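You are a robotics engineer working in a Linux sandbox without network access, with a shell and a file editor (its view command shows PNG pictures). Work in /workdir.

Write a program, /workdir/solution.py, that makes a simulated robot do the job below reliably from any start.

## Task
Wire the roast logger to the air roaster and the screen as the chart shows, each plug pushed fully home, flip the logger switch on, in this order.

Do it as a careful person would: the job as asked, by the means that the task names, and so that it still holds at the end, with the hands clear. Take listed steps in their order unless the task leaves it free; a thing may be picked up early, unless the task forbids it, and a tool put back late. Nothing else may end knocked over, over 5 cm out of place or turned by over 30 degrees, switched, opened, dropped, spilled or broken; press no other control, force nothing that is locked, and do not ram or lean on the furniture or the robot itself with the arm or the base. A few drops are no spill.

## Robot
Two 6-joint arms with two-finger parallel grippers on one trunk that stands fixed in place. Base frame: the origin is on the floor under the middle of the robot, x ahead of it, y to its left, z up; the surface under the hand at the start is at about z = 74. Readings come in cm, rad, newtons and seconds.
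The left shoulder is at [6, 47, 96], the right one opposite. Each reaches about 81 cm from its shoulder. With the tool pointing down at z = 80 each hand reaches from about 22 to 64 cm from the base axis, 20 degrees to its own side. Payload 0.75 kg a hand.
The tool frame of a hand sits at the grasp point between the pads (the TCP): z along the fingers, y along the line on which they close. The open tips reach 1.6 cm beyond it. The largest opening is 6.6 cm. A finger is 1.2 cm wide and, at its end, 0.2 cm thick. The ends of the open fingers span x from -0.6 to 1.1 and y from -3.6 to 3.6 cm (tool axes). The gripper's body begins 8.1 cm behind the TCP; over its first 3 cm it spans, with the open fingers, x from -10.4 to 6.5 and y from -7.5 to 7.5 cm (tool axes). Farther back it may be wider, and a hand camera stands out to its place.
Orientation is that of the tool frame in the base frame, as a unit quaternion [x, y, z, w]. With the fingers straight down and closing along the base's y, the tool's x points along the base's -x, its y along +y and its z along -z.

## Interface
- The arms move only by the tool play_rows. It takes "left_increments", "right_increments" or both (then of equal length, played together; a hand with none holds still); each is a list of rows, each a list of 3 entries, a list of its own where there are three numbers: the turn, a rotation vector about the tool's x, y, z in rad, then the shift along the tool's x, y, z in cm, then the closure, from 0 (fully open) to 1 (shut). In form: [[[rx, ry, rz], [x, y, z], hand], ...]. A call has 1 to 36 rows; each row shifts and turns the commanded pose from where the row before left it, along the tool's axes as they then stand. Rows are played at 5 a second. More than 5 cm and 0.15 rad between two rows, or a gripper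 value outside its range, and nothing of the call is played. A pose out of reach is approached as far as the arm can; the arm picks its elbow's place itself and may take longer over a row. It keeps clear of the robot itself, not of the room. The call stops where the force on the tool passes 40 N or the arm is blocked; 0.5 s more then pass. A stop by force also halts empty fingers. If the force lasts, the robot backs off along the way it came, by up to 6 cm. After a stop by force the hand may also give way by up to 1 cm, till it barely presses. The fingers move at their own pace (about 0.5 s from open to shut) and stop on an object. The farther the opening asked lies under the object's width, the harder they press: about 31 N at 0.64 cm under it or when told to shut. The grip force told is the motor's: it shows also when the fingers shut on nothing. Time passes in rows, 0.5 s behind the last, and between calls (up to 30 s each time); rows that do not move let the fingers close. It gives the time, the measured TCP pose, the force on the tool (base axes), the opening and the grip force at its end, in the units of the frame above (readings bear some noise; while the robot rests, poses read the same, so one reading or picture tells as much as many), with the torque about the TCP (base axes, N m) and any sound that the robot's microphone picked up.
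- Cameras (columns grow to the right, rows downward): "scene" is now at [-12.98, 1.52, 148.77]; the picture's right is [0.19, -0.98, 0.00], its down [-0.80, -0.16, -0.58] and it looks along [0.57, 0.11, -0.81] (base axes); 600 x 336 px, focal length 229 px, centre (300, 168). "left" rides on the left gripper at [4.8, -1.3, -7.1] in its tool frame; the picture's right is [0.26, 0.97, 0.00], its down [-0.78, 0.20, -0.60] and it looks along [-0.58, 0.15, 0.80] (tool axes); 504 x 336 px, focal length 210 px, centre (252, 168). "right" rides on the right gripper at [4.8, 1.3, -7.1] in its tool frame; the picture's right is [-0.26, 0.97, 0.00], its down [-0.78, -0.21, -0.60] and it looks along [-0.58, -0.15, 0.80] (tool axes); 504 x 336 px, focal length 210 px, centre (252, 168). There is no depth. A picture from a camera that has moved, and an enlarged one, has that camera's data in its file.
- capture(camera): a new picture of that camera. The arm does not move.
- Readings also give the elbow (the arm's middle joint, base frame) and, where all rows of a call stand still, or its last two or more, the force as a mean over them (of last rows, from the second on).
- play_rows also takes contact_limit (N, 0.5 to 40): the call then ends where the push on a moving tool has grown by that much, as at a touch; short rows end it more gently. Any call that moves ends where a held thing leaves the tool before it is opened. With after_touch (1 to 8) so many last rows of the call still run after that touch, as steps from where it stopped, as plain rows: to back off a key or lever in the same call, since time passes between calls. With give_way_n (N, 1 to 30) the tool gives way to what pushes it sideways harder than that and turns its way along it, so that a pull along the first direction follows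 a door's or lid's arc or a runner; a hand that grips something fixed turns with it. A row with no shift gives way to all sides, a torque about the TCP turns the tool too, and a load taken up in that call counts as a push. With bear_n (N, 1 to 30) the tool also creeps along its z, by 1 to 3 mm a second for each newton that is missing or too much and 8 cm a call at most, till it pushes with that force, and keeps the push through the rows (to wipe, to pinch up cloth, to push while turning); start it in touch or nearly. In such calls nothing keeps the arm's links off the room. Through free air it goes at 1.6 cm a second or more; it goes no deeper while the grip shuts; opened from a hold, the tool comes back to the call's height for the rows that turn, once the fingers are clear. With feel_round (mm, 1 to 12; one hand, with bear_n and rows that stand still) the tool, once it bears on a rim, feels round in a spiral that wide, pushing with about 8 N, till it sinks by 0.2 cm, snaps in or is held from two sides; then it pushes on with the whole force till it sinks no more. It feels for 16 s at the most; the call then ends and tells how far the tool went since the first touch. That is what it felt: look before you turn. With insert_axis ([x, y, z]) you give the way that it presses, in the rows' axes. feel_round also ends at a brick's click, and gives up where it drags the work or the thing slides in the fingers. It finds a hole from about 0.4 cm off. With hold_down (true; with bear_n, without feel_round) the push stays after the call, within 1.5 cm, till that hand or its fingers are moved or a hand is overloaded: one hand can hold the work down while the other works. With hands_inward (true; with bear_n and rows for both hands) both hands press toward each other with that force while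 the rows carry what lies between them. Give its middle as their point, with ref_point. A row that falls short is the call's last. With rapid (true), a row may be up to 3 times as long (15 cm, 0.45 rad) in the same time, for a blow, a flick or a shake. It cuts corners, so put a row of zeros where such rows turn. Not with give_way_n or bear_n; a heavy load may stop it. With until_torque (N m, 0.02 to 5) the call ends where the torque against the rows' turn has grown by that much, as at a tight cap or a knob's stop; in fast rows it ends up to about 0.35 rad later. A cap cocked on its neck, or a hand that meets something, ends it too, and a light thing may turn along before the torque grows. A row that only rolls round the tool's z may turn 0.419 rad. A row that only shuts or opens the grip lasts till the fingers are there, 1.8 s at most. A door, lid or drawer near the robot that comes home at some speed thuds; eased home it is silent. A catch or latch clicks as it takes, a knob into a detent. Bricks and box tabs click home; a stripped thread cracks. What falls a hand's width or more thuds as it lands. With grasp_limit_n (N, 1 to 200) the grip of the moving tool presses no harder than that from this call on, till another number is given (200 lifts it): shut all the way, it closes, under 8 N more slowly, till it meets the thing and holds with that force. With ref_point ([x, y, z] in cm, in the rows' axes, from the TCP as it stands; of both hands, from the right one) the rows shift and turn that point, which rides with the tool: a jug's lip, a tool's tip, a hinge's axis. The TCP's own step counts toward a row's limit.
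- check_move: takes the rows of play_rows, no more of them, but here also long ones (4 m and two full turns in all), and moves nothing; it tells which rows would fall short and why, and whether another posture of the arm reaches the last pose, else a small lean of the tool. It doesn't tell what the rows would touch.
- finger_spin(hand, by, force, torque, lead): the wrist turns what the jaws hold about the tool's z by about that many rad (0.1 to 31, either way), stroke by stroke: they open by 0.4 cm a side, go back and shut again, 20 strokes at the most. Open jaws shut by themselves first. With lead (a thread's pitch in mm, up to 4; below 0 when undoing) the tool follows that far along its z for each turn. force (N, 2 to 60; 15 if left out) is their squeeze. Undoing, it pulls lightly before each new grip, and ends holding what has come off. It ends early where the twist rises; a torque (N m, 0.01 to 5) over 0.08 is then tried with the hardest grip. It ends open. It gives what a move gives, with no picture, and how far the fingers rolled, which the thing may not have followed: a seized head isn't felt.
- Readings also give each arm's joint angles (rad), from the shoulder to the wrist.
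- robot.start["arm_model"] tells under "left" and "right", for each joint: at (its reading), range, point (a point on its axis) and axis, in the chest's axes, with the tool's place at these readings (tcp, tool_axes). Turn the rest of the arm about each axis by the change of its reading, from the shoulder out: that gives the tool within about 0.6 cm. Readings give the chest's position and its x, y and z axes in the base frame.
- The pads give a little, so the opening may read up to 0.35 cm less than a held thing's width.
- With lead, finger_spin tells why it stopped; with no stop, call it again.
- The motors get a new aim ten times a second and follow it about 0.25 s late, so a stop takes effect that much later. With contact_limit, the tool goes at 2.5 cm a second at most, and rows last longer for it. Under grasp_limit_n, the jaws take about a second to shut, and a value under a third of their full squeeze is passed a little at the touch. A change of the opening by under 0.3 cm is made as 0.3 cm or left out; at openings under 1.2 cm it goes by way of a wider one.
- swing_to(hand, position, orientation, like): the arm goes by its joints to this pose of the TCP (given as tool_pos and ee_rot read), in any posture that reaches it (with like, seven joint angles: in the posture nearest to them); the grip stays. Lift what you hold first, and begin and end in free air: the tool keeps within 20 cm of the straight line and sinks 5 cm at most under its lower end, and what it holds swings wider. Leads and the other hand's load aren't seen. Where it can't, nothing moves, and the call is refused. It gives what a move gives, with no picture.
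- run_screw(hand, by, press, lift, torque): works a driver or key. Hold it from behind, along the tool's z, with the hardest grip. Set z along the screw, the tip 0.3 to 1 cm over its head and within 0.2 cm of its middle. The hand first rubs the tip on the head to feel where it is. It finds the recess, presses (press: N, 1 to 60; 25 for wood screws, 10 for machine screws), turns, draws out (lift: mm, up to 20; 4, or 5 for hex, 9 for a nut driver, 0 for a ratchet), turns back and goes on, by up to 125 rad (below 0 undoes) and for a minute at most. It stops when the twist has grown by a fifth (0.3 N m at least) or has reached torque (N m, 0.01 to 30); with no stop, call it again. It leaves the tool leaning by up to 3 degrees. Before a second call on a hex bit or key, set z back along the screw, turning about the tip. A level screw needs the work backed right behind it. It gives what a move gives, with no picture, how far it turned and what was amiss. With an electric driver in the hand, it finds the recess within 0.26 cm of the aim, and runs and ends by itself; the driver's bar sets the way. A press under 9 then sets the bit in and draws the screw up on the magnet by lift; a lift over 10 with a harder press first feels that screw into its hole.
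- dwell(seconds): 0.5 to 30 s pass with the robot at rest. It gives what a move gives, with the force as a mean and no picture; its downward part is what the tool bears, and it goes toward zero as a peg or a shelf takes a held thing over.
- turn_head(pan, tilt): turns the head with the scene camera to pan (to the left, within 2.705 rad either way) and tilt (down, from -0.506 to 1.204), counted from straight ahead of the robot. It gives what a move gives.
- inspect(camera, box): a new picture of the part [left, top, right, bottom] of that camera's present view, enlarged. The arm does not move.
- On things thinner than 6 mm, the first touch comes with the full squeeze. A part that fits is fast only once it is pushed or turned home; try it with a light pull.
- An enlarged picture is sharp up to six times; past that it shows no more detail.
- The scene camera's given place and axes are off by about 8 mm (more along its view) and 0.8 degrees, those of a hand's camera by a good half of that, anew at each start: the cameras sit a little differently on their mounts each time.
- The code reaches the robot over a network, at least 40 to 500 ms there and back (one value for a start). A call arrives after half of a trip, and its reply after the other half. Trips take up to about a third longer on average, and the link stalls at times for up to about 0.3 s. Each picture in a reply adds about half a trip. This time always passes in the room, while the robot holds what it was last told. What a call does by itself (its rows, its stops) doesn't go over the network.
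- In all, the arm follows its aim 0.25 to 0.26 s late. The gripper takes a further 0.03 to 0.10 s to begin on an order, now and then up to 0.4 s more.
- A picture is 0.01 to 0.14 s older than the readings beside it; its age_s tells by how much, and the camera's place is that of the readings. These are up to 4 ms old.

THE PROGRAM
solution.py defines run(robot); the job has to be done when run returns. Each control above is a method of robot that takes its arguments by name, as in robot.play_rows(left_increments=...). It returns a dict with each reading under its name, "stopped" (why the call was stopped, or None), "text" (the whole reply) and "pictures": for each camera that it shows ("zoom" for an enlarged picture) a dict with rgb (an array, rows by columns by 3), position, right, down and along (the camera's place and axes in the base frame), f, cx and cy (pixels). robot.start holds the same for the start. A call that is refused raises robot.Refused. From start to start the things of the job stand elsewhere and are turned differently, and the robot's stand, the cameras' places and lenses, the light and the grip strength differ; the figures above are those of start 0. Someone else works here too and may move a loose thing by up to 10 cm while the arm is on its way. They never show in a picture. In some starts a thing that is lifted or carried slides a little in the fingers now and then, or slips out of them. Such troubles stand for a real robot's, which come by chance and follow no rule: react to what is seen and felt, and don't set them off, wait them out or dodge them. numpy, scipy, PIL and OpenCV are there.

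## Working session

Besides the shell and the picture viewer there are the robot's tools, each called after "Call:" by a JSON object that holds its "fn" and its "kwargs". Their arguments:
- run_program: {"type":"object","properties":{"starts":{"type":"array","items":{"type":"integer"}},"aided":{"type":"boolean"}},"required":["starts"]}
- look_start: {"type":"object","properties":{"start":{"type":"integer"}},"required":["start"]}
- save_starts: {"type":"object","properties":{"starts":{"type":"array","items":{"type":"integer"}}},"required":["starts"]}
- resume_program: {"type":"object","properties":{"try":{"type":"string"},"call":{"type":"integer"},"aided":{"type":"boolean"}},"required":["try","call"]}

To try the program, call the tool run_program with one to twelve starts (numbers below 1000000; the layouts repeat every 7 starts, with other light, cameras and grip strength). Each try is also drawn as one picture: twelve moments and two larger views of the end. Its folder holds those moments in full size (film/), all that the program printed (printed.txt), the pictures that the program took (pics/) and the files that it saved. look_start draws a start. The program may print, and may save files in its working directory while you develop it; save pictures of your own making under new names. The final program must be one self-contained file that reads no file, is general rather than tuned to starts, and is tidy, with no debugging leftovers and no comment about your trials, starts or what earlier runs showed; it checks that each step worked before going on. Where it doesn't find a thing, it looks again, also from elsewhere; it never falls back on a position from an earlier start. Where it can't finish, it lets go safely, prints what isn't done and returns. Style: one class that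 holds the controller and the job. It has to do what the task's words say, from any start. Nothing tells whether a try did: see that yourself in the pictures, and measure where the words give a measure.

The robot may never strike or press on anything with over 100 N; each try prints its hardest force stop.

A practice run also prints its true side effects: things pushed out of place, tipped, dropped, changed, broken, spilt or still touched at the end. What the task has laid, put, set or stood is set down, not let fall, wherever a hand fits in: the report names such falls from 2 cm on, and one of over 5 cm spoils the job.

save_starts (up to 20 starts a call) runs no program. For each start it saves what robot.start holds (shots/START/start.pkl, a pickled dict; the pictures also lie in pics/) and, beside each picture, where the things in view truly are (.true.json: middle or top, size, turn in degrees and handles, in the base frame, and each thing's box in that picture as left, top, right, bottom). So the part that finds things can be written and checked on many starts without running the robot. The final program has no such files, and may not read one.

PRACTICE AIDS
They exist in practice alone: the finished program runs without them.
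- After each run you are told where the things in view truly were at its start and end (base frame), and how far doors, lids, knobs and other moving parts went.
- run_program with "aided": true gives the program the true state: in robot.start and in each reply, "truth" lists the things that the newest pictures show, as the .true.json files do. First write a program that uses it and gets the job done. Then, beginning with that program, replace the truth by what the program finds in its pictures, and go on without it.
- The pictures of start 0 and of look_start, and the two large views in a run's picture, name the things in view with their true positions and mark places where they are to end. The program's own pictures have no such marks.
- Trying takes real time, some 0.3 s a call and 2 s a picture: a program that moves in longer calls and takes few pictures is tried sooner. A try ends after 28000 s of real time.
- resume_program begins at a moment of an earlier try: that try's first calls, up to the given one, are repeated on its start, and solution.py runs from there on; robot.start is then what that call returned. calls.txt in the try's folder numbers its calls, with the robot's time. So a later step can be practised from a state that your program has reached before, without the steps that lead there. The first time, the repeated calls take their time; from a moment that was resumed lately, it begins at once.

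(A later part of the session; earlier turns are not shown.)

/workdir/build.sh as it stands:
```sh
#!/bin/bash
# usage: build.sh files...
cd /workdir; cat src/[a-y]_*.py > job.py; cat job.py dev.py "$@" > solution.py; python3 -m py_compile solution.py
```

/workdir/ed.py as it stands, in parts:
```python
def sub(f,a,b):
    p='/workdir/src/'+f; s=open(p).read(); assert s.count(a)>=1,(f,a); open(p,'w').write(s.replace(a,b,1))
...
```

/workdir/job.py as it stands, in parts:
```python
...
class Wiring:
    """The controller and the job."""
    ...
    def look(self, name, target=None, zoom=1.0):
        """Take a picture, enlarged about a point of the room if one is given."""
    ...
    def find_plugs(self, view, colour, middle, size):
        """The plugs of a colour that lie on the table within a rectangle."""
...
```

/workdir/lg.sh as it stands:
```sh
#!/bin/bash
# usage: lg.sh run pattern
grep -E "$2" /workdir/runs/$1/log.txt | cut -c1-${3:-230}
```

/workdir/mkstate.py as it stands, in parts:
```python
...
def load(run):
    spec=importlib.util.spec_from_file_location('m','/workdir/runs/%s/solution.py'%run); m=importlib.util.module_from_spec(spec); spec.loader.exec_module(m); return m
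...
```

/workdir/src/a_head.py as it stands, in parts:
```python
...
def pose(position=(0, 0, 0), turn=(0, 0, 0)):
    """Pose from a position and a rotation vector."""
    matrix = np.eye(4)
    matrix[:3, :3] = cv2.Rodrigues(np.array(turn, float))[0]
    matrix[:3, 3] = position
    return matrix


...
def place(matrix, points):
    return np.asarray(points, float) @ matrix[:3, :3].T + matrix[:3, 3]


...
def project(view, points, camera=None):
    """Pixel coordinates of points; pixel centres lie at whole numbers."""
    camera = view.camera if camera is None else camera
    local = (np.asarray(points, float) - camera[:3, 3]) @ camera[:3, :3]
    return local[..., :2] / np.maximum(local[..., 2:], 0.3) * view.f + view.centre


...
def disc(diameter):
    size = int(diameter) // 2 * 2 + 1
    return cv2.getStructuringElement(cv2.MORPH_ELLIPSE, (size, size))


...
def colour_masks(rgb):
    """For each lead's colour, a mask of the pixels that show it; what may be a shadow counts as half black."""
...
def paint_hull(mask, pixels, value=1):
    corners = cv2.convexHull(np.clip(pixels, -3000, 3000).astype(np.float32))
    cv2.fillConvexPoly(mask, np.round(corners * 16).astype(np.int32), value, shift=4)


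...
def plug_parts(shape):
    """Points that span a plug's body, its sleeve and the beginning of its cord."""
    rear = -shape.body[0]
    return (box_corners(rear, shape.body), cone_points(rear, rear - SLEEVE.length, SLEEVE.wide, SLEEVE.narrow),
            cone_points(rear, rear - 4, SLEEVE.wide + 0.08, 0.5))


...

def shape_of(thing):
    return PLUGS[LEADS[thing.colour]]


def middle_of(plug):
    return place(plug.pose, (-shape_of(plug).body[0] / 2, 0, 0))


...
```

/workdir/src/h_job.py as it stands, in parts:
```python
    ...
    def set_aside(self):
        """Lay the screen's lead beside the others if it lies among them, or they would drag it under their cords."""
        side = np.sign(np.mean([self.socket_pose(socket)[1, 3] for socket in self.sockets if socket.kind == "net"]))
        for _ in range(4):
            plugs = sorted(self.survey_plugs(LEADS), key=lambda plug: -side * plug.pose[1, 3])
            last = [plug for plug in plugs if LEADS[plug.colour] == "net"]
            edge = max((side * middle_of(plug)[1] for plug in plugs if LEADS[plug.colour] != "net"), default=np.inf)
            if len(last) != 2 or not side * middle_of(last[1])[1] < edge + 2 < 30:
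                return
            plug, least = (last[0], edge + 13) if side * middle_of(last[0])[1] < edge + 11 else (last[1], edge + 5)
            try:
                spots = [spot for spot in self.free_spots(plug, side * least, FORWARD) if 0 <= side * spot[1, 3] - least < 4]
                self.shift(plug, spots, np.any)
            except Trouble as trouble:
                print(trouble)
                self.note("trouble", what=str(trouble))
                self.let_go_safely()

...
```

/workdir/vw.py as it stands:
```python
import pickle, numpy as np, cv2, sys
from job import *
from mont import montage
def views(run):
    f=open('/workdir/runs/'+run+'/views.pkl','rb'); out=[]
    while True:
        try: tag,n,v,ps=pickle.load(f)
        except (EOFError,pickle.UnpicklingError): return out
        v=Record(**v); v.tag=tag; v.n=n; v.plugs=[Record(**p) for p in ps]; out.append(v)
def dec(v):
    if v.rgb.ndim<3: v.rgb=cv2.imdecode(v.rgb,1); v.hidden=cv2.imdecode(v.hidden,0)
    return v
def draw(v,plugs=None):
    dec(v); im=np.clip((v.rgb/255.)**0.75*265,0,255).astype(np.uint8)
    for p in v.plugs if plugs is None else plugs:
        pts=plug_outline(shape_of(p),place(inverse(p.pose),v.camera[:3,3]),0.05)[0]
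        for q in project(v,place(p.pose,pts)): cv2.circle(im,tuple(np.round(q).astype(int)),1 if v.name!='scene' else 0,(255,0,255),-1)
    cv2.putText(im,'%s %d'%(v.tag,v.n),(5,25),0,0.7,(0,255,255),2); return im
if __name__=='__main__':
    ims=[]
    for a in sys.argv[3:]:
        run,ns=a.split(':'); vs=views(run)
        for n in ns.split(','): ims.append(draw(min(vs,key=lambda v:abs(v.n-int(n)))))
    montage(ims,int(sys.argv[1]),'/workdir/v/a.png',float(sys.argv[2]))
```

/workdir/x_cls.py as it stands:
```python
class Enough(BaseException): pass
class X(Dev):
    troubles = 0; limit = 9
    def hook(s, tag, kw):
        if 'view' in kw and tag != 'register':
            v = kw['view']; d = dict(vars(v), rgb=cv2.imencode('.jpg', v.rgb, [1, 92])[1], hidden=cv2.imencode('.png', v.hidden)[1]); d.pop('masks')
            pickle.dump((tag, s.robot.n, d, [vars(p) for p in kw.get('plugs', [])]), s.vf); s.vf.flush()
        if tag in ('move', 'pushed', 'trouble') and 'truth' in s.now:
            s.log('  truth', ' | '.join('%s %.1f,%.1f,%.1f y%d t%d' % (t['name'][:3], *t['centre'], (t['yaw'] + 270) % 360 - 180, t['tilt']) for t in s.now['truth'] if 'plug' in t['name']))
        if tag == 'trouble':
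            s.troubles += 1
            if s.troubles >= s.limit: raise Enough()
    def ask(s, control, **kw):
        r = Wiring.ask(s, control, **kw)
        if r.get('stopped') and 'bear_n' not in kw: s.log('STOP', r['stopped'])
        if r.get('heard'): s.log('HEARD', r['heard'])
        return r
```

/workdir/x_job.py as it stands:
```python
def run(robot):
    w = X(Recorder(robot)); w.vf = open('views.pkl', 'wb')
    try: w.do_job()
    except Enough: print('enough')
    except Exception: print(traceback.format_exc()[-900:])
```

View /workdir/v/a.png

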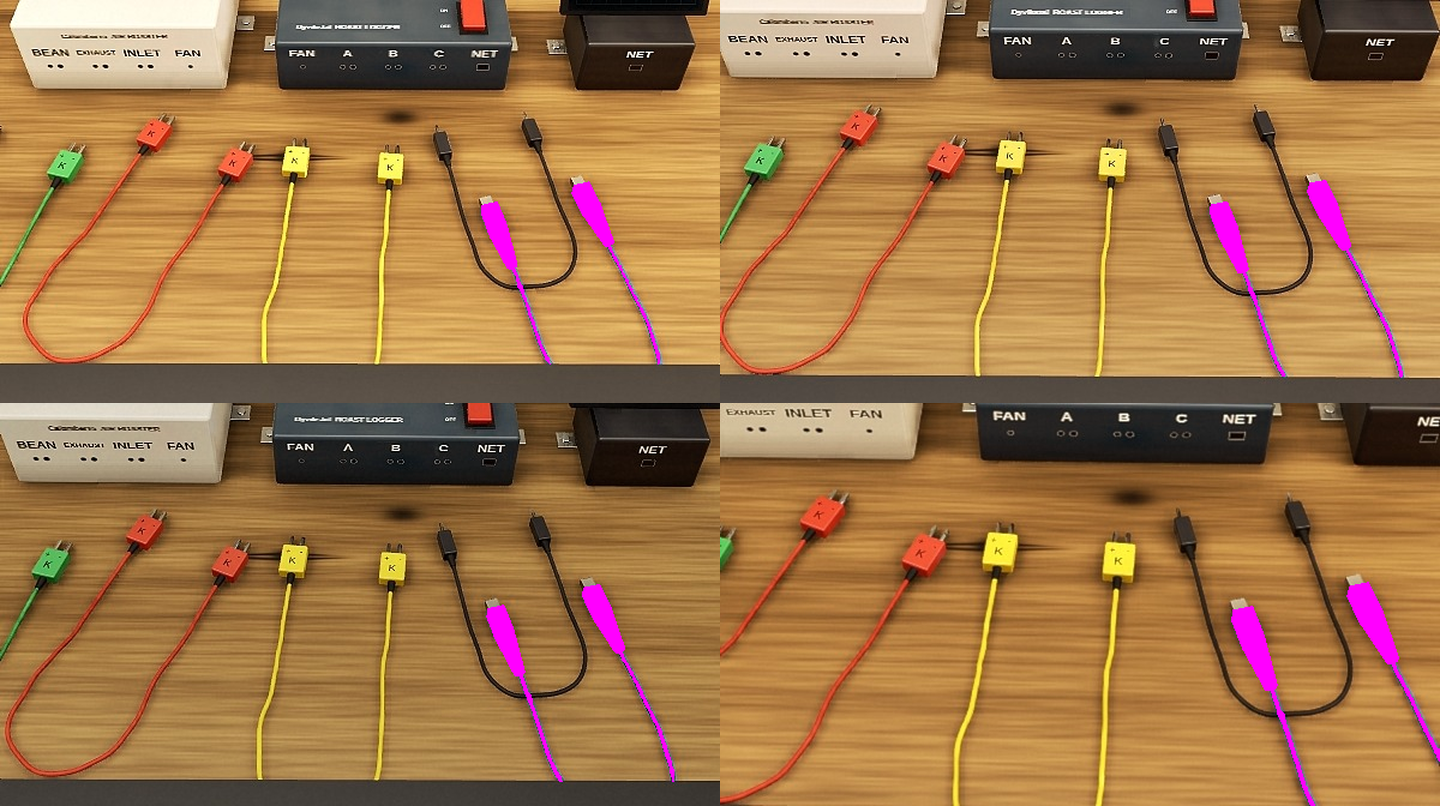

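```bash
cd /workdir && cat > /tmp/e.py <<'E'
from ed import *
sub('src/a_head.py','''def shape_of(thing):''','''def lies_on_top(view, plug):
    """Whether a plug's cord shows without a break, so that no other cord lies on it."""
    detail = view.f / np.linalg.norm(view.camera[:3, 3] - middle_of(plug))
    lead = np.uint8(view.masks[plug.colour])
    paint_hull(lead, project(view, place(plug.pose, np.vstack(plug_parts(shape_of(plug))))))
    column, row = np.round(project(view, middle_of(plug))).astype(int)
    whole, bridged = (cv2.connectedComponents(cv2.dilate(lead, disc(gap * detail)))[1] for gap in (0, 1.3))
    beyond = lead & (bridged == bridged[row, column]) & (whole != whole[row, column])
    return beyond.sum() < 0.7 * detail ** 2


def shape_of(thing):''')
sub('src/h_job.py','''        """Lay the screen's lead beside the others if it lies among them, or they would drag it under their cords."""''',
'''        """Lay the screen's lead beside the others if it lies on them, or they would drag it under their cords."""''')
sub('src/h_job.py','''                return
            plug, least''','''                return
            if not lies_on_top(self.look("scene", place(last[1].pose, (-11, 0, 0)), 4), last[1]):
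                return
            plug, least''')
E
python3 /tmp/e.py && ./build.sh x_cls.py x_job.py && cat > t43.py <<'E'
from vw import *
import glob
w=Wiring.__new__(Wiring); vars(w).update(pickle.load(open('w18.pkl','rb')))
for d in sorted(glob.glob('runs/0[23][0-9]_start*')):
    run=d[5:]; s=int(run.split('start')[1])
    if run<'029' or s%7 not in(1,4,6): continue
    vs=[v for v in views(run) if v.tag=='survey'][:3]; out=[]
    for v in vs[1:]:
        dec(v); v.masks=colour_masks(v.rgb); ps=w.find_plugs(v,'blue',(37,-18),(30,30))
        ps.sort(key=lambda p:-p.pose[1,3])
        out.append(lies_on_top(v,ps[0]))
    print(run,s%7,out)
E
python3 t43.py
```

```text
029_start20 6 ['1110000000 000000 mask 0', '1110000000 000000 mask 0']
029_start22 1 ['1111111100 000000 mask 0', '1111111000 000000 mask 0']
029_start25 4 ['1111111100 100000 mask 0', '1111111000 100000 mask 0']
030_start27 6 ['1111111110 111111 mask 1', '1111111111 111111 mask 1']
030_start29 1 ['1111000000 100000 mask 0', '1111000000 100000 mask 0']
030_start32 4 ['1111100000 000000 mask 0', '1111000000 000000 mask 0']
030_start34 6 ['1110000000 000000 mask 0', '1110000000 000000 mask 0']
030_start36 1 ['1111110000 000000 mask 0', '1111111000 000000 mask 0']
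031_start39 4 ['1111110000 000000 mask 0', '1111100000 000000 mask 0']
031_start41 6 ['1111111111 111111 mask 1', '1111111111 111111 mask 1']
031_start43 1 ['1110000000 000000 mask 0', '1110000000 000000 mask 0']
031_start46 4 ['1111100000 000000 mask 0', '1111110000 000000 mask 0']
031_start48 6 ['1111000000 100000 mask 0', '1111000000 100000 mask 0']
031_start50 1 ['1111000000 000000 mask 0', '1111000000 100000 mask 0']Traceback (most recent call last):
  File "/tmp/e.py", line 2, in <module>
    sub('src/a_head.py','''def shape_of(thing):''','''def lies_on_top(view, plug):
    ~~~^^^^^^^^^^^^^^^^^^^^^^^^^^^^^^^^^^^^^^^^^^^^^^^^^^^^^^^^^^^^^^^^^^^^^^^^^^^
        """Whether a plug's cord shows without a break, so that no other cord lies on it."""
        ^^^^^^^^^^^^^^^^^^^^^^^^^^^^^^^^^^^^^^^^^^^^^^^^^^^^^^^^^^^^^^^^^^^^^^^^^^^^^^^^^^^^
    ...<8 lines>...
    
    
    def shape_of(thing):''')
    ^^^^^^^^^^^^^^^^^^^^^^^^
  File "/workdir/ed.py", line 2, in sub
    p='/workdir/src/'+f; s=open(p).read(); assert s.count(a)>=1,(f,a); open(p,'w').write(s.replace(a,b,1))
                           ~~~~^^^
FileNotFoundError: [Errno 2] No such file or directory: '/workdir/src/src/a_head.py'
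```

```bash
cd /workdir && sed -i "s#'src/#'#" /tmp/e.py && python3 /tmp/e.py && ./build.sh x_cls.py x_job.py; cat > t43.py <<'E'
from vw import *
import glob
w=Wiring.__new__(Wiring); vars(w).update(pickle.load(open('w18.pkl','rb')))
for d in sorted(glob.glob('runs/0[23][0-9]_start*')):
    run=d[5:]; s=int(run.split('start')[1])
    if run<'029' or s%7 not in(1,4,6): continue
    vs=[v for v in views(run) if v.tag=='survey'][:3]; out=[]
    for v in vs[1:]:
        dec(v); v.masks=colour_masks(v.rgb); ps=w.find_plugs(v,'blue',(37,-18),(30,30))
        ps.sort(key=lambda p:-p.pose[1,3])
        out.append(bool(lies_on_top(v,ps[0])))
    print(run,s%7,out)
E
python3 t43.py
```

```text
029_start20 6 [True, True]
029_start22 1 [False, False]
029_start25 4 [False, False]
030_start27 6 [True, True]
030_start29 1 [False, False]
030_start32 4 [False, False]
030_start34 6 [True, True]
030_start36 1 [False, False]
031_start39 4 [False, False]
031_start41 6 [True, True]
031_start43 1 [False, False]
031_start46 4 [False, False]
031_start48 6 [True, True]
031_start50 1 [False, False]
```

```bash
cd /workdir && sed -i 's/limit = 9/limit = 14/' x_cls.py && ./build.sh x_cls.py x_job.py && rm -rf src_032 && cp -r src src_032
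```

```text
(no output)
```

Call:
{"fn": "run_program", "kwargs": {"starts": [51,52,53,54,55,56,57,58,59,60]}}

```text
start 51: the program ran to its end; ended at 853 s after 487 calls; force stops 0; side effects: none; picture: runs/032_start51/film.png
truly, at the start (base frame, cm): green lead middle [30.2, 33.6, 74.3]; green plug middle [42.4, 43.5, 74.6], turned -70.0 degrees; green plug middle [45.9, 34.1, 74.6], turned -70.0 degrees; yellow lead middle [33.3, 1.0, 74.3]; yellow plug middle [46.9, 8.9, 74.6], turned -78.0 degrees; yellow plug middle [48.9, -0.9, 74.6], turned -78.0 degrees; red lead middle [33.7, 19.4, 74.3]; red plug middle [48.1, 25.5, 74.6], turned -86.0 degrees; red plug middle [48.9, 15.6, 74.6], turned -86.0 degrees; black lead middle [35.2, -10.2, 74.3]; black plug middle [46.4, -5.4, 74.7], turned -91.0 degrees; black plug middle [46.2, -15.4, 74.7], turned -91.0 degrees; blue lead middle [33.3, -26.5, 74.3]; blue plug middle [45.7, -22.6, 74.7], turned -95.0 degrees; blue plug middle [44.8, -32.6, 74.7], turned -95.0 degrees; logger switch middle [58.0, -12.3, 82.6], turned to 8.0 degrees (shut 8.0, open -8.0)
truly, at the end (base frame, cm): green lead middle [41.4, 15.2, 76.3]; green plug middle [52.5, 34.0, 78.2], turned -91.0 degrees; green plug middle [52.5, -3.5, 78.2], turned -90.0 degrees; yellow lead middle [41.4, 10.3, 76.2]; yellow plug middle [52.5, 29.0, 78.2], turned -90.0 degrees; yellow plug middle [52.5, -8.5, 78.2], turned -91.0 degrees; red lead middle [38.8, 14.0, 75.6]; red plug middle [52.5, 24.0, 78.2], turned -90.0 degrees; red plug middle [52.5, 1.5, 78.2], turned -90.0 degrees; black lead middle [41.9, 12.0, 76.0]; black plug middle [52.6, 19.0, 78.2], turned -90.0 degrees; black plug middle [52.6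, 6.5, 78.2], turned -90.0 degrees; blue lead middle [41.2, -21.9, 76.0]; blue plug middle [52.6, -13.5, 78.2], turned -89.0 degrees; blue plug middle [52.6, -30.5, 78.2], turned -90.0 degrees; logger switch middle [58.0, -12.3, 82.6], turned to -8.0 degrees (shut 8.0, open -8.0)
truly, parts that move: logger switch turns from 8 (shut) to -8 (open) degrees: 8 at the start, -8 to 8 on the way, -8 at the end
All leads are in and the logger is on.

start 52: the program ran to its end; ended at 830 s after 461 calls; force stops 0; side effects: none; picture: runs/032_start52/film.png
truly, at the start (base frame, cm): green lead middle [29.5, 33.6, 74.3]; green plug middle [44.4, 38.6, 74.6], turned -90.0 degrees; green plug middle [44.4, 28.6, 74.6], turned -90.0 degrees; yellow lead middle [30.1, 6.2, 74.4]; yellow plug middle [45.8, 7.4, 74.6], turned -101.0 degrees; yellow plug middle [43.1, -2.3, 74.6], turned -107.0 degrees; red lead middle [34.0, 17.2, 74.4]; red plug middle [49.1, 22.9, 74.6], turned -87.0 degrees; red plug middle [48.5, 13.2, 74.6], turned -91.0 degrees; black lead middle [34.2, -8.7, 74.3]; black plug middle [46.4, -8.6, 74.7], turned -114.0 degrees; black plug middle [42.4, -17.8, 74.7], turned -114.0 degrees; blue lead middle [34.7, -26.4, 74.3]; blue plug middle [47.5, -28.9, 74.7], turned -124.0 degrees; blue plug middle [41.9, -37.2, 74.7], turned -124.0 degrees; logger switch middle [58.0, -12.3, 82.6], turned to 8.0 degrees (shut 8.0, open -8.0)
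truly, at the end (base frame, cm): green lead middle [41.5, 15.4, 76.3]; green plug middle [52.5, 34.0, 78.2], turned -91.0 degrees; green plug middle [52.5, -3.6, 78.2], turned -89.0 degrees; yellow lead middle [41.4, 10.3, 76.2]; yellow plug middle [52.5, 29.0, 78.2], turned -91.0 degrees; yellow plug middle [52.5, -8.5, 78.2], turned -90.0 degrees; red lead middle [38.7, 12.2, 75.5]; red plug middle [52.5, 24.0, 78.2], turned -90.0 degrees; red plug middle [52.5, 1.5, 78.2], turned -90.0 degrees; black lead middle [41.8, 12.7, 76.0]; black plug middle [52.6, 19.0, 78.2], turned -90.0 degrees; black plug middle [52.6, 6.5, 78.2], turned -90.0 degrees; blue lead middle [41.2, -22.0, 76.1]; blue plug middle [52.6, -13.5, 78.2], turned -89.0 degrees; blue plug middle [52.6, -30.5, 78.2], turned -90.0 degrees; logger switch middle [58.0, -12.3, 82.6], turned to -8.0 degrees (shut 8.0, open -8.0)
truly, parts that move: logger switch turns from 8 (shut) to -8 (open) degrees: 8 at the start, -8 to 8 on the way, -8 at the end
All leads are in and the logger is on.

start 53: the program ran to its end; ended at 971 s after 537 calls; force stops 1, the hardest at 40 N; side effects: none; picture: runs/032_start53/film.png
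truly, at the start (base frame, cm): green lead middle [33.3, 39.9, 74.3]; green plug middle [48.7, 42.9, 74.6], turned -98.0 degrees; green plug middle [47.4, 32.9, 74.6], turned -98.0 degrees; yellow lead middle [31.3, -1.8, 74.3]; yellow plug middle [43.8, 7.8, 74.6], turned -71.0 degrees; yellow plug middle [47.0, -1.7, 74.6], turned -71.0 degrees; red lead middle [32.6, 22.1, 74.3]; red plug middle [47.8, 26.0, 74.6], turned -94.0 degrees; red plug middle [47.1, 16.0, 74.6], turned -94.0 degrees; black lead middle [36.2, -11.7, 74.5]; black plug middle [47.3, -7.1, 74.7], turned -91.0 degrees; black plug middle [47.4, -17.0, 74.7], turned -93.0 degrees; blue lead middle [34.3, -16.8, 74.3]; blue plug middle [46.7, -13.6, 74.7], turned -97.0 degrees; blue plug middle [45.6, -23.6, 74.7], turned -96.0 degrees; logger switch middle [58.0, -12.3, 82.6], turned to 8.0 degrees (shut 8.0, open -8.0)
truly, at the end (base frame, cm): green lead middle [41.4, 15.4, 76.2]; green plug middle [52.5, 34.1, 78.2], turned -92.0 degrees; green plug middle [52.5, -3.5, 78.2], turned -90.0 degrees; yellow lead middle [41.4, 10.3, 76.2]; yellow plug middle [52.5, 29.0, 78.2], turned -90.0 degrees; yellow plug middle [52.5, -8.5, 78.2], turned -90.0 degrees; red lead middle [39.8, 9.9, 75.6]; red plug middle [52.5, 24.0, 78.2], turned -90.0 degrees; red plug middle [52.5, 1.4, 78.2], turned -88.0 degrees; black lead middle [41.8, 12.6, 76.0]; black plug middle [52.6, 19.0, 78.2], turned -90.0 degrees; black plug middle [52.6, 6.5, 78.2], turned -90.0 degrees; blue lead middle [41.2, -22.3, 76.1]; blue plug middle [52.6, -13.6, 78.3], turned -88.0 degrees; blue plug middle [52.6, -30.5, 78.2], turned -90.0 degrees; logger switch middle [58.0, -12.3, 82.6], turned to -8.0 degrees (shut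 8.0, open -8.0)
truly, parts that move: logger switch turns from 8 (shut) to -8 (open) degrees: 8 at the start, -8 to 8 on the way, -8 at the end
the black plug sits askew in the fingers
the right hand cannot reach [51.8  5.6 78.5]
All leads are in and the logger is on.

start 54: the program ran to its end; ended at 912 s after 459 calls; force stops 0; side effects: none; picture: runs/032_start54/film.png
truly, at the start (base frame, cm): green lead middle [31.4, 44.5, 74.3]; green plug middle [47.1, 45.1, 74.6], turned -106.0 degrees; green plug middle [44.3, 35.5, 74.6], turned -106.0 degrees; yellow lead middle [30.3, 7.8, 74.4]; yellow plug middle [46.3, 7.5, 74.6], turned -109.0 degrees; yellow plug middle [42.4, -1.7, 74.6], turned -111.0 degrees; red lead middle [29.0, 16.5, 74.3]; red plug middle [42.9, 24.2, 74.6], turned -77.0 degrees; red plug middle [44.3, 14.2, 74.6], turned -87.0 degrees; black lead middle [32.9, -21.6, 74.3]; black plug middle [39.6, -11.4, 74.7], turned -57.0 degrees; black plug middle [45.0, -19.8, 74.7], turned -57.0 degrees; blue lead middle [37.3, -35.4, 74.3]; blue plug middle [49.5, -30.9, 74.7], turned -92.0 degrees; blue plug middle [49.1, -40.9, 74.7], turned -92.0 degrees; logger switch middle [58.0, -12.3, 82.6], turned to 8.0 degrees (shut 8.0, open -8.0)
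truly, at the end (base frame, cm): green lead middle [41.5, 14.9, 76.2]; green plug middle [52.5, 34.1, 78.2], turned -92.0 degrees; green plug middle [52.5, -3.6, 78.2], turned -88.0 degrees; yellow lead middle [41.5, 10.2, 76.1]; yellow plug middle [52.5, 29.0, 78.2], turned -90.0 degrees; yellow plug middle [52.5, -8.5, 78.2], turned -89.0 degrees; red lead middle [38.7, 13.1, 75.5]; red plug middle [52.5, 24.1, 78.2], turned -92.0 degrees; red plug middle [52.5, 1.5, 78.2], turned -91.0 degrees; black lead middle [41.8, 13.0, 76.2]; black plug middle [52.6, 19.0, 78.2], turned -90.0 degrees; black plug middle [52.6, 6.5, 78.2], turned -90.0 degrees; blue lead middle [41.2, -22.0, 76.1]; blue plug middle [52.6, -13.5, 78.2], turned -90.0 degrees; blue plug middle [52.6, -30.5, 78.2], turned -89.0 degrees; logger switch middle [58.0, -12.3, 82.6], turned to -8.0 degrees (shut 8.0, open -8.0)
truly, parts that move: logger switch turns from 8 (shut) to -8 (open) degrees: 8 at the start, -8 to 8 on the way, -8 at the end
All leads are in and the logger is on.

start 55: the program ran to its end; ended at 1186 s after 583 calls; force stops 0; side effects: none; picture: runs/032_start55/film.png
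truly, at the start (base frame, cm): green lead middle [29.8, 39.5, 74.3]; green plug middle [45.5, 40.6, 74.6], turned -104.0 degrees; green plug middle [43.0, 31.0, 74.6], turned -104.0 degrees; yellow lead middle [28.5, 3.1, 74.3]; yellow plug middle [43.7, 6.8, 74.6], turned -95.0 degrees; yellow plug middle [42.8, -3.1, 74.6], turned -95.0 degrees; red lead middle [31.6, 23.6, 74.3]; red plug middle [47.2, 22.4, 74.6], turned -113.0 degrees; red plug middle [43.3, 13.2, 74.6], turned -113.0 degrees; black lead middle [35.7, -15.7, 74.3]; black plug middle [45.8, -8.7, 74.7], turned -79.0 degrees; black plug middle [47.6, -18.5, 74.7], turned -79.0 degrees; blue lead middle [26.1, -21.1, 74.4]; blue plug middle [36.5, -13.2, 74.7], turned -75.0 degrees; blue plug middle [39.0, -22.9, 74.7], turned -75.0 degrees; logger switch middle [58.0, -12.3, 82.6], turned to 8.0 degrees (shut 8.0, open -8.0)
truly, at the end (base frame, cm): green lead middle [41.4, 15.3, 76.3]; green plug middle [52.5, 34.0, 78.2], turned -90.0 degrees; green plug middle [52.5, -3.5, 78.2], turned -90.0 degrees; yellow lead middle [41.4, 10.4, 76.2]; yellow plug middle [52.5, 29.0, 78.2], turned -90.0 degrees; yellow plug middle [52.5, -8.5, 78.2], turned -90.0 degrees; red lead middle [38.7, 12.2, 75.6]; red plug middle [52.5, 24.1, 78.2], turned -92.0 degrees; red plug middle [52.5, 1.5, 78.2], turned -90.0 degrees; black lead middle [41.8, 12.7, 76.0]; black plug middle [52.6, 19.0, 78.2], turned -90.0 degrees; black plug middle [52.6, 6.5, 78.2], turned -90.0 degrees; blue lead middle [41.2, -21.9, 76.0]; blue plug middle [52.6, -13.5, 78.2], turned -90.0 degrees; blue plug middle [52.6, -30.5, 78.2], turned -90.0 degrees; logger switch middle [58.0, -12.3, 82.6], turned to -8.0 degrees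 (shut 8.0, open -8.0)
truly, parts that move: logger switch turns from 8 (shut) to -8 (open) degrees: 8 at the start, -8 to 8 on the way, -8 at the end
the fingers did not close on the black plug alone
All leads are in and the logger is on.

start 56: the program ran to its end; ended at 1118 s after 539 calls; force stops 0; side effects: none; picture: runs/032_start56/film.png
truly, at the start (base frame, cm): green lead middle [28.8, 42.0, 74.3]; green plug middle [43.9, 37.7, 74.6], turned -124.0 degrees; green plug middle [38.3, 29.5, 74.6], turned -124.0 degrees; yellow lead middle [33.4, 1.8, 74.3]; yellow plug middle [47.8, 8.1, 74.6], turned -85.0 degrees; yellow plug middle [48.7, -1.9, 74.6], turned -85.0 degrees; red lead middle [33.2, 22.8, 74.3]; red plug middle [49.0, 28.0, 74.6], turned -105.0 degrees; red plug middle [46.4, 18.4, 74.6], turned -105.0 degrees; black lead middle [30.0, -14.2, 74.3]; black plug middle [37.9, -4.8, 74.7], turned -64.0 degrees; black plug middle [42.2, -13.8, 74.7], turned -64.0 degrees; blue lead middle [34.3, -31.0, 74.3]; blue plug middle [47.3, -29.9, 74.7], turned -108.0 degrees; blue plug middle [44.1, -39.5, 74.7], turned -108.0 degrees; logger switch middle [58.0, -12.3, 82.6], turned to 8.0 degrees (shut 8.0, open -8.0)
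truly, at the end (base frame, cm): green lead middle [41.4, 15.6, 76.2]; green plug middle [52.5, 34.0, 78.2], turned -90.0 degrees; green plug middle [52.5, -3.5, 78.2], turned -91.0 degrees; yellow lead middle [41.5, 10.2, 75.9]; yellow plug middle [52.5, 29.0, 78.2], turned -90.0 degrees; yellow plug middle [52.5, -8.5, 78.2], turned -90.0 degrees; red lead middle [39.0, 10.9, 75.5]; red plug middle [52.5, 24.0, 78.2], turned -91.0 degrees; red plug middle [52.5, 1.5, 78.2], turned -91.0 degrees; black lead middle [41.8, 12.8, 76.2]; black plug middle [52.6, 19.0, 78.2], turned -90.0 degrees; black plug middle [52.6, 6.5, 78.2], turned -90.0 degrees; blue lead middle [41.2, -21.9, 76.0]; blue plug middle [52.6, -13.5, 78.2], turned -90.0 degrees; blue plug middle [52.6, -30.5, 78.2], turned -90.0 degrees; logger switch middle [58.0, -12.3, 82.6], turned to -8.0 degrees (shut 8.0, open -8.0)
truly, parts that move: logger switch turns from 8 (shut) to -8 (open) degrees: 8 at the start, -8 to 8 on the way, -8 at the end
the black plug does not enter its socket
All leads are in and the logger is on.

start 57: the program ran to its end; ended at 989 s after 477 calls; force stops 0; side effects: none; picture: runs/032_start57/film.png
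truly, at the start (base frame, cm): green lead middle [30.1, 24.3, 74.3]; green plug middle [45.3, 28.8, 74.6], turned -93.0 degrees; green plug middle [44.7, 18.8, 74.6], turned -93.0 degrees; yellow lead middle [29.2, 5.5, 74.3]; yellow plug middle [44.5, 8.9, 74.6], turned -96.0 degrees; yellow plug middle [43.5, -1.1, 74.6], turned -96.0 degrees; red lead middle [29.6, 17.9, 74.3]; red plug middle [44.2, 23.5, 74.6], turned -87.0 degrees; red plug middle [44.7, 13.5, 74.6], turned -87.0 degrees; black lead middle [33.6, -13.3, 74.4]; black plug middle [44.4, -7.6, 74.7], turned -86.0 degrees; black plug middle [45.1, -17.6, 74.7], turned -86.0 degrees; blue lead middle [25.7, -14.8, 74.3]; blue plug middle [38.6, -12.8, 74.7], turned -104.0 degrees; blue plug middle [36.2, -22.5, 74.7], turned -104.0 degrees; logger switch middle [58.0, -12.3, 82.6], turned to 8.0 degrees (shut 8.0, open -8.0)
truly, at the end (base frame, cm): green lead middle [41.5, 15.4, 76.1]; green plug middle [52.5, 34.0, 78.2], turned -91.0 degrees; green plug middle [52.5, -3.5, 78.2], turned -90.0 degrees; yellow lead middle [41.5, 10.2, 76.0]; yellow plug middle [52.5, 29.0, 78.2], turned -90.0 degrees; yellow plug middle [52.5, -8.5, 78.2], turned -89.0 degrees; red lead middle [38.8, 14.0, 75.4]; red plug middle [52.5, 24.0, 78.2], turned -90.0 degrees; red plug middle [52.5, 1.5, 78.2], turned -90.0 degrees; black lead middle [41.7, 12.9, 76.3]; black plug middle [52.6, 19.0, 78.2], turned -90.0 degrees; black plug middle [52.6, 6.5, 78.1], turned -91.0 degrees; blue lead middle [41.2, -21.8, 76.0]; blue plug middle [52.6, -13.5, 78.2], turned -90.0 degrees; blue plug middle [52.6, -30.5, 78.2], turned -90.0 degrees; logger switch middle [58.0, -12.3, 82.6], turned to -8.0 degrees (shut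 8.0, open -8.0)
truly, parts that move: logger switch turns from 8 (shut) to -8 (open) degrees: 8 at the start, -8 to 8 on the way, -8 at the end
All leads are in and the logger is on.

start 58: the program ran to its end; ended at 886 s after 493 calls; force stops 0; side effects: none; picture: runs/032_start58/film.png
truly, at the start (base frame, cm): green lead middle [30.2, 33.6, 74.3]; green plug middle [42.4, 43.5, 74.6], turned -70.0 degrees; green plug middle [45.9, 34.1, 74.6], turned -70.0 degrees; yellow lead middle [33.3, 1.0, 74.3]; yellow plug middle [46.9, 8.9, 74.6], turned -78.0 degrees; yellow plug middle [48.9, -0.9, 74.6], turned -78.0 degrees; red lead middle [33.7, 19.4, 74.3]; red plug middle [48.1, 25.5, 74.6], turned -86.0 degrees; red plug middle [48.9, 15.6, 74.6], turned -86.0 degrees; black lead middle [35.2, -10.2, 74.3]; black plug middle [46.4, -5.4, 74.7], turned -91.0 degrees; black plug middle [46.2, -15.4, 74.7], turned -91.0 degrees; blue lead middle [33.3, -26.5, 74.3]; blue plug middle [45.7, -22.6, 74.7], turned -95.0 degrees; blue plug middle [44.8, -32.6, 74.7], turned -95.0 degrees; logger switch middle [58.0, -12.3, 82.6], turned to 8.0 degrees (shut 8.0, open -8.0)
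truly, at the end (base frame, cm): green lead middle [41.4, 15.2, 76.3]; green plug middle [52.5, 34.0, 78.2], turned -90.0 degrees; green plug middle [52.5, -3.5, 78.2], turned -90.0 degrees; yellow lead middle [41.4, 10.2, 76.2]; yellow plug middle [52.5, 29.0, 78.2], turned -90.0 degrees; yellow plug middle [52.5, -8.5, 78.2], turned -90.0 degrees; red lead middle [38.8, 14.0, 75.6]; red plug middle [52.5, 24.0, 78.2], turned -90.0 degrees; red plug middle [52.5, 1.6, 78.2], turned -91.0 degrees; black lead middle [41.9, 12.0, 76.0]; black plug middle [52.6, 19.0, 78.2], turned -90.0 degrees; black plug middle [52.6, 6.5, 78.2], turned -90.0 degrees; blue lead middle [41.2, -21.9, 76.0]; blue plug middle [52.6, -13.5, 78.2], turned -90.0 degrees; blue plug middle [52.6, -30.5, 78.2], turned -89.0 degrees; logger switch middle [58.0, -12.3, 82.6], turned to -8.0 degrees (shut 8.0, open -8.0)
truly, parts that move: logger switch turns from 8 (shut) to -8 (open) degrees: 8 at the start, -8 to 8 on the way, -8 at the end
All leads are in and the logger is on.

start 59: the program ran to its end; ended at 1024 s after 507 calls; force stops 0; side effects: none; picture: runs/032_start59/film.png
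truly, at the start (base frame, cm): green lead middle [29.5, 33.6, 74.3]; green plug middle [44.4, 38.6, 74.6], turned -90.0 degrees; green plug middle [44.4, 28.6, 74.6], turned -90.0 degrees; yellow lead middle [30.1, 6.2, 74.4]; yellow plug middle [45.8, 7.4, 74.6], turned -101.0 degrees; yellow plug middle [43.1, -2.3, 74.6], turned -107.0 degrees; red lead middle [34.0, 17.2, 74.4]; red plug middle [49.1, 22.9, 74.6], turned -87.0 degrees; red plug middle [48.5, 13.2, 74.6], turned -91.0 degrees; black lead middle [34.2, -8.7, 74.3]; black plug middle [46.4, -8.6, 74.7], turned -114.0 degrees; black plug middle [42.4, -17.8, 74.7], turned -114.0 degrees; blue lead middle [34.7, -26.4, 74.3]; blue plug middle [47.5, -28.9, 74.7], turned -124.0 degrees; blue plug middle [41.9, -37.2, 74.7], turned -124.0 degrees; logger switch middle [58.0, -12.3, 82.6], turned to 8.0 degrees (shut 8.0, open -8.0)
truly, at the end (base frame, cm): green lead middle [41.4, 15.3, 76.2]; green plug middle [52.5, 34.0, 78.2], turned -90.0 degrees; green plug middle [52.5, -3.5, 78.2], turned -90.0 degrees; yellow lead middle [41.4, 10.3, 76.2]; yellow plug middle [52.5, 29.0, 78.2], turned -90.0 degrees; yellow plug middle [52.5, -8.5, 78.2], turned -90.0 degrees; red lead middle [38.7, 12.2, 75.5]; red plug middle [52.5, 24.0, 78.2], turned -91.0 degrees; red plug middle [52.5, 1.5, 78.2], turned -90.0 degrees; black lead middle [41.8, 12.6, 76.0]; black plug middle [52.6, 19.0, 78.2], turned -90.0 degrees; black plug middle [52.6, 6.5, 78.2], turned -90.0 degrees; blue lead middle [41.2, -22.0, 76.0]; blue plug middle [52.6, -13.5, 78.2], turned -89.0 degrees; blue plug middle [52.6, -30.5, 78.2], turned -90.0 degrees; logger switch middle [58.0, -12.3, 82.6], turned to -8.0 degrees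 (shut 8.0, open -8.0)
truly, parts that move: logger switch turns from 8 (shut) to -8 (open) degrees: 8 at the start, -8 to 8 on the way, -8 at the end
All leads are in and the logger is on.

start 60: the program ran to its end; ended at 950 s after 512 calls; force stops 0; side effects: none; picture: runs/032_start60/film.png
truly, at the start (base frame, cm): green lead middle [33.3, 39.9, 74.3]; green plug middle [48.7, 42.9, 74.6], turned -98.0 degrees; green plug middle [47.4, 32.9, 74.6], turned -98.0 degrees; yellow lead middle [31.3, -1.8, 74.3]; yellow plug middle [43.8, 7.8, 74.6], turned -71.0 degrees; yellow plug middle [47.0, -1.7, 74.6], turned -71.0 degrees; red lead middle [32.6, 22.1, 74.3]; red plug middle [47.8, 26.0, 74.6], turned -94.0 degrees; red plug middle [47.1, 16.0, 74.6], turned -94.0 degrees; black lead middle [36.2, -11.7, 74.5]; black plug middle [47.3, -7.1, 74.7], turned -91.0 degrees; black plug middle [47.4, -17.0, 74.7], turned -93.0 degrees; blue lead middle [34.3, -16.8, 74.3]; blue plug middle [46.7, -13.6, 74.7], turned -97.0 degrees; blue plug middle [45.6, -23.6, 74.7], turned -96.0 degrees; logger switch middle [58.0, -12.3, 82.6], turned to 8.0 degrees (shut 8.0, open -8.0)
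truly, at the end (base frame, cm): green lead middle [41.4, 15.2, 76.2]; green plug middle [52.5, 34.0, 78.2], turned -90.0 degrees; green plug middle [52.5, -3.5, 78.2], turned -89.0 degrees; yellow lead middle [41.4, 10.4, 76.2]; yellow plug middle [52.5, 29.0, 78.2], turned -90.0 degrees; yellow plug middle [52.5, -8.5, 78.2], turned -90.0 degrees; red lead middle [38.7, 12.2, 75.5]; red plug middle [52.5, 24.0, 78.2], turned -90.0 degrees; red plug middle [52.5, 1.5, 78.2], turned -90.0 degrees; black lead middle [41.9, 13.3, 75.9]; black plug middle [52.6, 19.0, 78.2], turned -90.0 degrees; black plug middle [52.6, 6.5, 78.2], turned -91.0 degrees; blue lead middle [41.2, -22.2, 76.0]; blue plug middle [52.6, -13.6, 78.2], turned -89.0 degrees; blue plug middle [52.6, -30.5, 78.2], turned -90.0 degrees; logger switch middle [58.0, -12.3, 82.6], turned to -8.0 degrees (shut 8.0, open -8.0)
truly, parts that move: logger switch turns from 8 (shut) to -8 (open) degrees: 8 at the start, -8 to 8 on the way, -8 at the end
the fingers did not close on the black plug alone
the fingers did not close on the black plug alone
All leads are in and the logger is on.
```

```bash
cd /workdir; for s in 53 55 56 60; do echo "== $s"; ./lg.sh 032_start$s 'move|pass|trouble|STOP' 170 | cut -c1-170; done; grep -c 'slid=True' runs/032_*/log.txt
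```

```text
== 53
[54 56s] move colour=red p=[49.05  26.328 74.584] yaw=-0.053 to=24.438 hand=left ease=0.239 lean=0.289 roll=0.0
[87 120s] move colour=yellow p=[45.136  8.613 74.573] yaw=0.34 to=29.438 hand=left ease=0.209 lean=0.419 roll=0.0
[120 181s] move colour=red p=[48.499 16.42  74.52 ] yaw=-0.032 to=1.946 hand=left ease=0.154 lean=0.549 roll=0.0
[152 243s] move colour=black p=[48.787 -6.671 74.629] yaw=0.008 to=19.438 hand=left ease=-0.183 lean=0.549 roll=-0.4
[153 243s] pass hand=right pinch=False span=1.4 spot=[40.78  -1.    74.634] yaw=0.0 lean=0.419
[172 279s] move colour=black p=[41.504 -0.092 74.596] yaw=0.442 to=19.438 hand=left ease=0.095 lean=0.419 roll=0.0
[204 338s] move colour=black p=[ 43.924 -15.374  75.127] yaw=-1.445 to=6.946 hand=right ease=0.098 lean=0.419 roll=0.7
[232 391s] trouble what=the black plug sits askew in the fingers
[246 411s] move colour=black p=[ 44.27  -14.763  74.611] yaw=-1.364 to=6.946 hand=right ease=0.098 lean=0.419 roll=0.7
[270 457s] STOP stopped in row 6 (right hand): the force on the tool passed its limit at 40 N (the readings are from after the stop); the commanded pose is now the measur
[270 458s] pushed force=16 heard= p=[-0.487 -0.147 -0.231] f=[-2.7 -2.7  4.1] why=): the force on the tool passed its limit 
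[271 458s] STOP stopped in row 15 (right hand): the arm was blocked; the commanded pose is now the measured one
[272 462s] STOP stopped in row 15 (right hand): the arm was blocked; the commanded pose is now the measured one
[273 466s] STOP stopped in row 16 (right hand): the arm was blocked (hand on something outside); the commanded pose is now the measured one
[277 481s] trouble what=the right hand cannot reach [51.8  5.6 78.5]
[292 511s] STOP stopped in row 23 (right hand): the arm was blocked; the commanded pose is now the measured one
[300 535s] move colour=yellow p=[48.346 -1.962 74.641] yaw=-0.52 to=-8.053 hand=right ease=-0.118 lean=0.419 roll=0.0
[301 535s] pass hand=left pinch=False span=2.5 spot=[40.78  -2.962 74.584] yaw=0.0 lean=0.419
[320 568s] move colour=yellow p=[40.665 -4.212 74.622] yaw=-0.848 to=-8.053 hand=right ease=0.104 lean=0.419 roll=0.0
[352 630s] move colour=green p=[48.605 33.171 74.578] yaw=-0.116 to=-3.053 hand=left ease=-0.105 lean=0.659 roll=0.0
[353 630s] pass hand=left pinch=False span=3.356 spot=[40.78  -4.    74.584] yaw=0.0 lean=0.419
[372 664s] move colour=green p=[41.508 -4.894 74.562] yaw=-0.655 to=-3.053 hand=right ease=0.133 lean=0.419 roll=0.0
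[404 726s] move colour=green p=[46.795 40.429 74.528] yaw=1.104 to=34.438 hand=left ease=0.142 lean=0.419 roll=0.0
[443 793s] move colour=blue p=[ 47.175 -23.435  74.549] yaw=-0.14 to=-30.032 hand=right ease=0.262 lean=0.419 roll=0.0
[492 874s] move colour=blue p=[ 48.965 -11.529  74.645] yaw=0.394 to=-13.053 hand=right ease=0.277 lean=0.419 roll=0.0
[519 930s] STOP stopped in row 20 (right hand): the arm was blocked; the commanded pose is now the measured one
[534 964s] STOP stopped in row 2 (right hand): the force on the tool changed by as much as was asked; the commanded pose now lies on the row's line, as far along as the t
== 55
[52 70s] pass hand=right pinch=False span=1.6 spot=[ 41.597 -31.647  74.815] yaw=0.0 lean=0.2
[73 107s] pass hand=right pinch=False span=1.6 spot=[ 41.597 -24.647  74.815] yaw=0.0 lean=0.419
[95 145s] move colour=red p=[49.272 21.74  74.746] yaw=-0.39 to=23.93 hand=left ease=0.301 lean=0.289 roll=0.0
[132 234s] move colour=yellow p=[45.869  6.685 74.739] yaw=-0.081 to=28.93 hand=left ease=0.288 lean=0.419 roll=0.0
[167 310s] move colour=red p=[45.363 12.531 74.737] yaw=-0.387 to=1.408 hand=left ease=0.089 lean=0.549 roll=0.0
[199 381s] move colour=black p=[47.842 -8.561 74.756] yaw=0.175 to=18.93 hand=left ease=-0.102 lean=0.549 roll=-0.4
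[200 381s] pass hand=right pinch=False span=1.4 spot=[37.597 -2.    74.815] yaw=0.0 lean=0.419
[219 421s] move colour=black p=[37.965 -1.078 74.822] yaw=0.538 to=18.93 hand=left ease=0.07 lean=0.419 roll=0.0
[252 496s] move colour=black p=[42.577 -5.394 74.816] yaw=-0.961 to=6.408 hand=left ease=0.224 lean=0.419 roll=0.0
[261 517s] trouble what=the fingers did not close on the black plug alone
[270 526s] move colour=black p=[43.113 -4.773 74.827] yaw=-1.014 to=6.408 hand=left ease=0.224 lean=0.419 roll=0.0
[306 603s] move colour=yellow p=[46.859 -3.144 74.836] yaw=-0.664 to=-8.592 hand=right ease=-0.059 lean=0.419 roll=0.0
[307 603s] pass hand=left pinch=False span=2.5 spot=[40.597 -3.144 74.765] yaw=0.0 lean=0.419
[326 647s] move colour=yellow p=[41.044  0.2   74.812] yaw=-0.879 to=-8.592 hand=left ease=-1.0 lean=0.419 roll=0.0
[327 647s] pass hand=left pinch=False span=2.5 spot=[40.597 -5.    74.765] yaw=0.0 lean=0.419
[346 687s] move colour=yellow p=[39.794 -1.592 74.808] yaw=-1.053 to=-8.592 hand=left ease=-1.0 lean=0.419 roll=0.0
[347 687s] pass hand=right pinch=False span=2.5 spot=[42.597 -6.592 74.765] yaw=0.0 lean=0.0
[366 727s] move colour=yellow p=[42.753 -7.073 74.81 ] yaw=-0.86 to=-8.592 hand=right ease=0.167 lean=0.419 roll=0.0
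[401 806s] move colour=green p=[45.139 30.528 74.762] yaw=-0.252 to=-3.592 hand=left ease=-1.0 lean=0.419 roll=0.0
[402 806s] pass hand=left pinch=False span=2.5 spot=[38.597 -1.    74.765] yaw=0.0 lean=0.2
[421 852s] move colour=green p=[38.244 -1.684 74.695] yaw=-0.885 to=-3.592 hand=right ease=-0.051 lean=0.419 roll=0.0
[422 852s] pass hand=right pinch=False span=2.5 spot=[41.597 -6.684 74.765] yaw=0.0 lean=0.2
[441 890s] move colour=green p=[ 41.681 -10.772  74.745] yaw=-1.069 to=-3.592 hand=right ease=0.129 lean=0.419 roll=0.0
[473 960s] move colour=green p=[44.899 38.507 74.707] yaw=1.136 to=33.93 hand=left ease=0.222 lean=0.419 roll=0.0
[509 1030s] move colour=blue p=[ 41.785 -24.792  74.718] yaw=-0.082 to=-13.592 hand=right ease=0.202 lean=0.419 roll=0.0
[541 1098s] move colour=blue p=[ 41.605 -32.655  74.743] yaw=-0.714 to=-30.608 hand=right ease=0.263 lean=0.419 roll=0.0
[580 1178s] STOP stopped in row 3 (right hand): the force on the tool changed by as much as was asked; the commanded pose now lies on the row's line, as far along as the 
== 56
[53 74s] move colour=yellow p=[50.724 -2.578 74.661] yaw=0.069 to=-9.407 hand=right ease=0.185 lean=0.419 roll=0.0
[85 149s] move colour=red p=[48.653 17.211 74.64 ] yaw=-0.263 to=0.593 hand=left ease=0.074 lean=0.549 roll=0.0
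[117 222s] move colour=red p=[51.438 27.262 74.591] yaw=0.011 to=23.149 hand=left ease=0.221 lean=0.419 roll=0.0
[154 300s] move colour=yellow p=[49.932  7.41  74.687] yaw=0.074 to=28.149 hand=left ease=0.293 lean=0.419 roll=0.0
[187 374s] move colour=black p=[39.604 -4.906 74.688] yaw=0.437 to=18.149 hand=left ease=-0.066 lean=0.549 roll=-0.4
[188 374s] pass hand=right pinch=False span=1.4 spot=[37.114 -2.    74.705] yaw=0.0 lean=0.419
[207 415s] move colour=black p=[37.36  -1.583 74.655] yaw=0.269 to=18.149 hand=left ease=0.188 lean=0.419 roll=0.0
[239 486s] move colour=black p=[ 42.55  -11.491  74.692] yaw=-1.238 to=5.593 hand=left ease=0.154 lean=0.659 roll=0.0
[297 592s] trouble what=the black plug does not enter its socket
[311 614s] move colour=black p=[ 42.647 -11.232  74.685] yaw=-1.26 to=5.593 hand=left ease=0.156 lean=0.659 roll=0.0
[338 677s] STOP stopped in row 13 (left hand): the arm was blocked; the commanded pose is now the measured one
[339 680s] STOP stopped in row 20 (left hand): the arm was blocked; the commanded pose is now the measured one
[340 685s] STOP stopped in row 14 (left hand): the arm was blocked; the commanded pose is now the measured one
[357 732s] move colour=green p=[46.163 36.098 74.631] yaw=-0.614 to=33.148 hand=left ease=0.181 lean=0.289 roll=0.0
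[390 804s] move colour=green p=[40.644 28.042 74.643] yaw=-0.421 to=-4.407 hand=left ease=-1.0 lean=0.419 roll=0.0
[391 804s] pass hand=left pinch=False span=2.5 spot=[39.114 -3.    74.655] yaw=0.0 lean=0.2
[410 844s] move colour=green p=[38.241 -4.404 74.59 ] yaw=-1.111 to=-4.407 hand=right ease=-0.026 lean=0.419 roll=0.0
[411 844s] pass hand=right pinch=False span=2.5 spot=[41.114 -9.404 74.655] yaw=0.0 lean=0.2
[430 884s] move colour=green p=[ 42.767 -10.186  74.593] yaw=-0.871 to=-4.407 hand=right ease=0.172 lean=0.419 roll=0.0
[465 956s] move colour=blue p=[ 48.778 -31.307  74.611] yaw=-0.357 to=-14.406 hand=right ease=0.252 lean=0.419 roll=0.0
[497 1027s] move colour=blue p=[ 45.449 -40.905  74.59 ] yaw=-0.754 to=-31.406 hand=right ease=0.206 lean=0.419 roll=0.0
[536 1110s] STOP stopped in row 3 (right hand): the force on the tool changed by as much as was asked; the commanded pose now lies on the row's line, as far along as the 
== 60
[54 60s] move colour=red p=[49.059 26.326 74.495] yaw=-0.047 to=24.381 hand=left ease=0.237 lean=0.289 roll=0.0
[87 128s] move colour=yellow p=[45.115  8.576 74.515] yaw=0.339 to=29.381 hand=left ease=0.207 lean=0.419 roll=0.0
[119 188s] move colour=red p=[48.164 16.274 74.802] yaw=-0.039 to=1.914 hand=left ease=0.155 lean=0.549 roll=0.0
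[144 237s] STOP stopped in row 12 (left hand): the arm was blocked; the commanded pose is now the measured one
[152 257s] move colour=black p=[48.754 -6.745 74.532] yaw=-0.004 to=19.381 hand=left ease=-0.186 lean=0.549 roll=-0.4
[153 257s] pass hand=right pinch=False span=1.4 spot=[40.815 -1.    74.55 ] yaw=0.0 lean=0.419
[172 294s] move colour=black p=[41.349 -0.034 74.503] yaw=0.445 to=19.381 hand=left ease=0.1 lean=0.419 roll=0.0
[208 362s] move colour=black p=[ 43.743 -15.38   74.602] yaw=-1.369 to=6.914 hand=right ease=0.096 lean=0.419 roll=0.7
[217 381s] trouble what=the fingers did not close on the black plug alone
[226 390s] move colour=black p=[ 43.146 -15.379  74.575] yaw=-1.558 to=6.914 hand=right ease=0.096 lean=0.419 roll=0.7
[235 412s] trouble what=the fingers did not close on the black plug alone
[244 420s] move colour=black p=[ 43.102 -15.384  74.58 ] yaw=-1.537 to=6.914 hand=right ease=0.096 lean=0.419 roll=0.7
[245 420s] pass hand=right pinch=False span=1.4 spot=[35.815  0.    74.55 ] yaw=0.0 lean=0.419
[264 463s] move colour=black p=[35.821 -1.359 74.482] yaw=-0.989 to=6.914 hand=left ease=0.188 lean=0.419 roll=0.0
[297 532s] move colour=yellow p=[48.316 -2.02  74.556] yaw=-0.539 to=-8.086 hand=right ease=-0.146 lean=0.419 roll=0.0
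[298 532s] pass hand=left pinch=False span=2.5 spot=[40.815 -2.02  74.5  ] yaw=0.0 lean=0.419
[317 567s] move colour=yellow p=[41.535 -2.953 74.56 ] yaw=-0.727 to=-8.086 hand=right ease=0.08 lean=0.419 roll=0.0
[349 631s] move colour=green p=[48.634 33.167 74.473] yaw=-0.119 to=-3.086 hand=left ease=-0.102 lean=0.659 roll=0.0
[350 631s] pass hand=left pinch=False span=2.5 spot=[38.815 -2.    74.5  ] yaw=0.0 lean=0.2
[369 672s] move colour=green p=[39.62  -2.776 74.459] yaw=-0.71 to=-3.086 hand=right ease=0.125 lean=0.419 roll=0.0
[401 738s] move colour=green p=[46.874 40.703 74.437] yaw=1.13 to=34.381 hand=left ease=0.325 lean=0.289 roll=0.0
[437 801s] move colour=blue p=[ 47.139 -23.473  74.476] yaw=-0.131 to=-30.073 hand=right ease=0.259 lean=0.419 roll=0.0
[470 868s] move colour=blue p=[ 48.292 -12.618  74.527] yaw=0.306 to=-13.086 hand=right ease=0.279 lean=0.419 roll=0.0
[509 943s] STOP stopped in row 2 (right hand): the force on the tool changed by as much as was asked; the commanded pose now lies on the row's line, as far along as the t
runs/032_start51/log.txt:3
runs/032_start52/log.txt:4
runs/032_start53/log.txt:9
runs/032_start54/log.txt:1
runs/032_start55/log.txt:3
runs/032_start56/log.txt:24
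runs/032_start57/log.txt:3
runs/032_start58/log.txt:1
runs/032_start59/log.txt:2
runs/032_start60/log.txt:0
```

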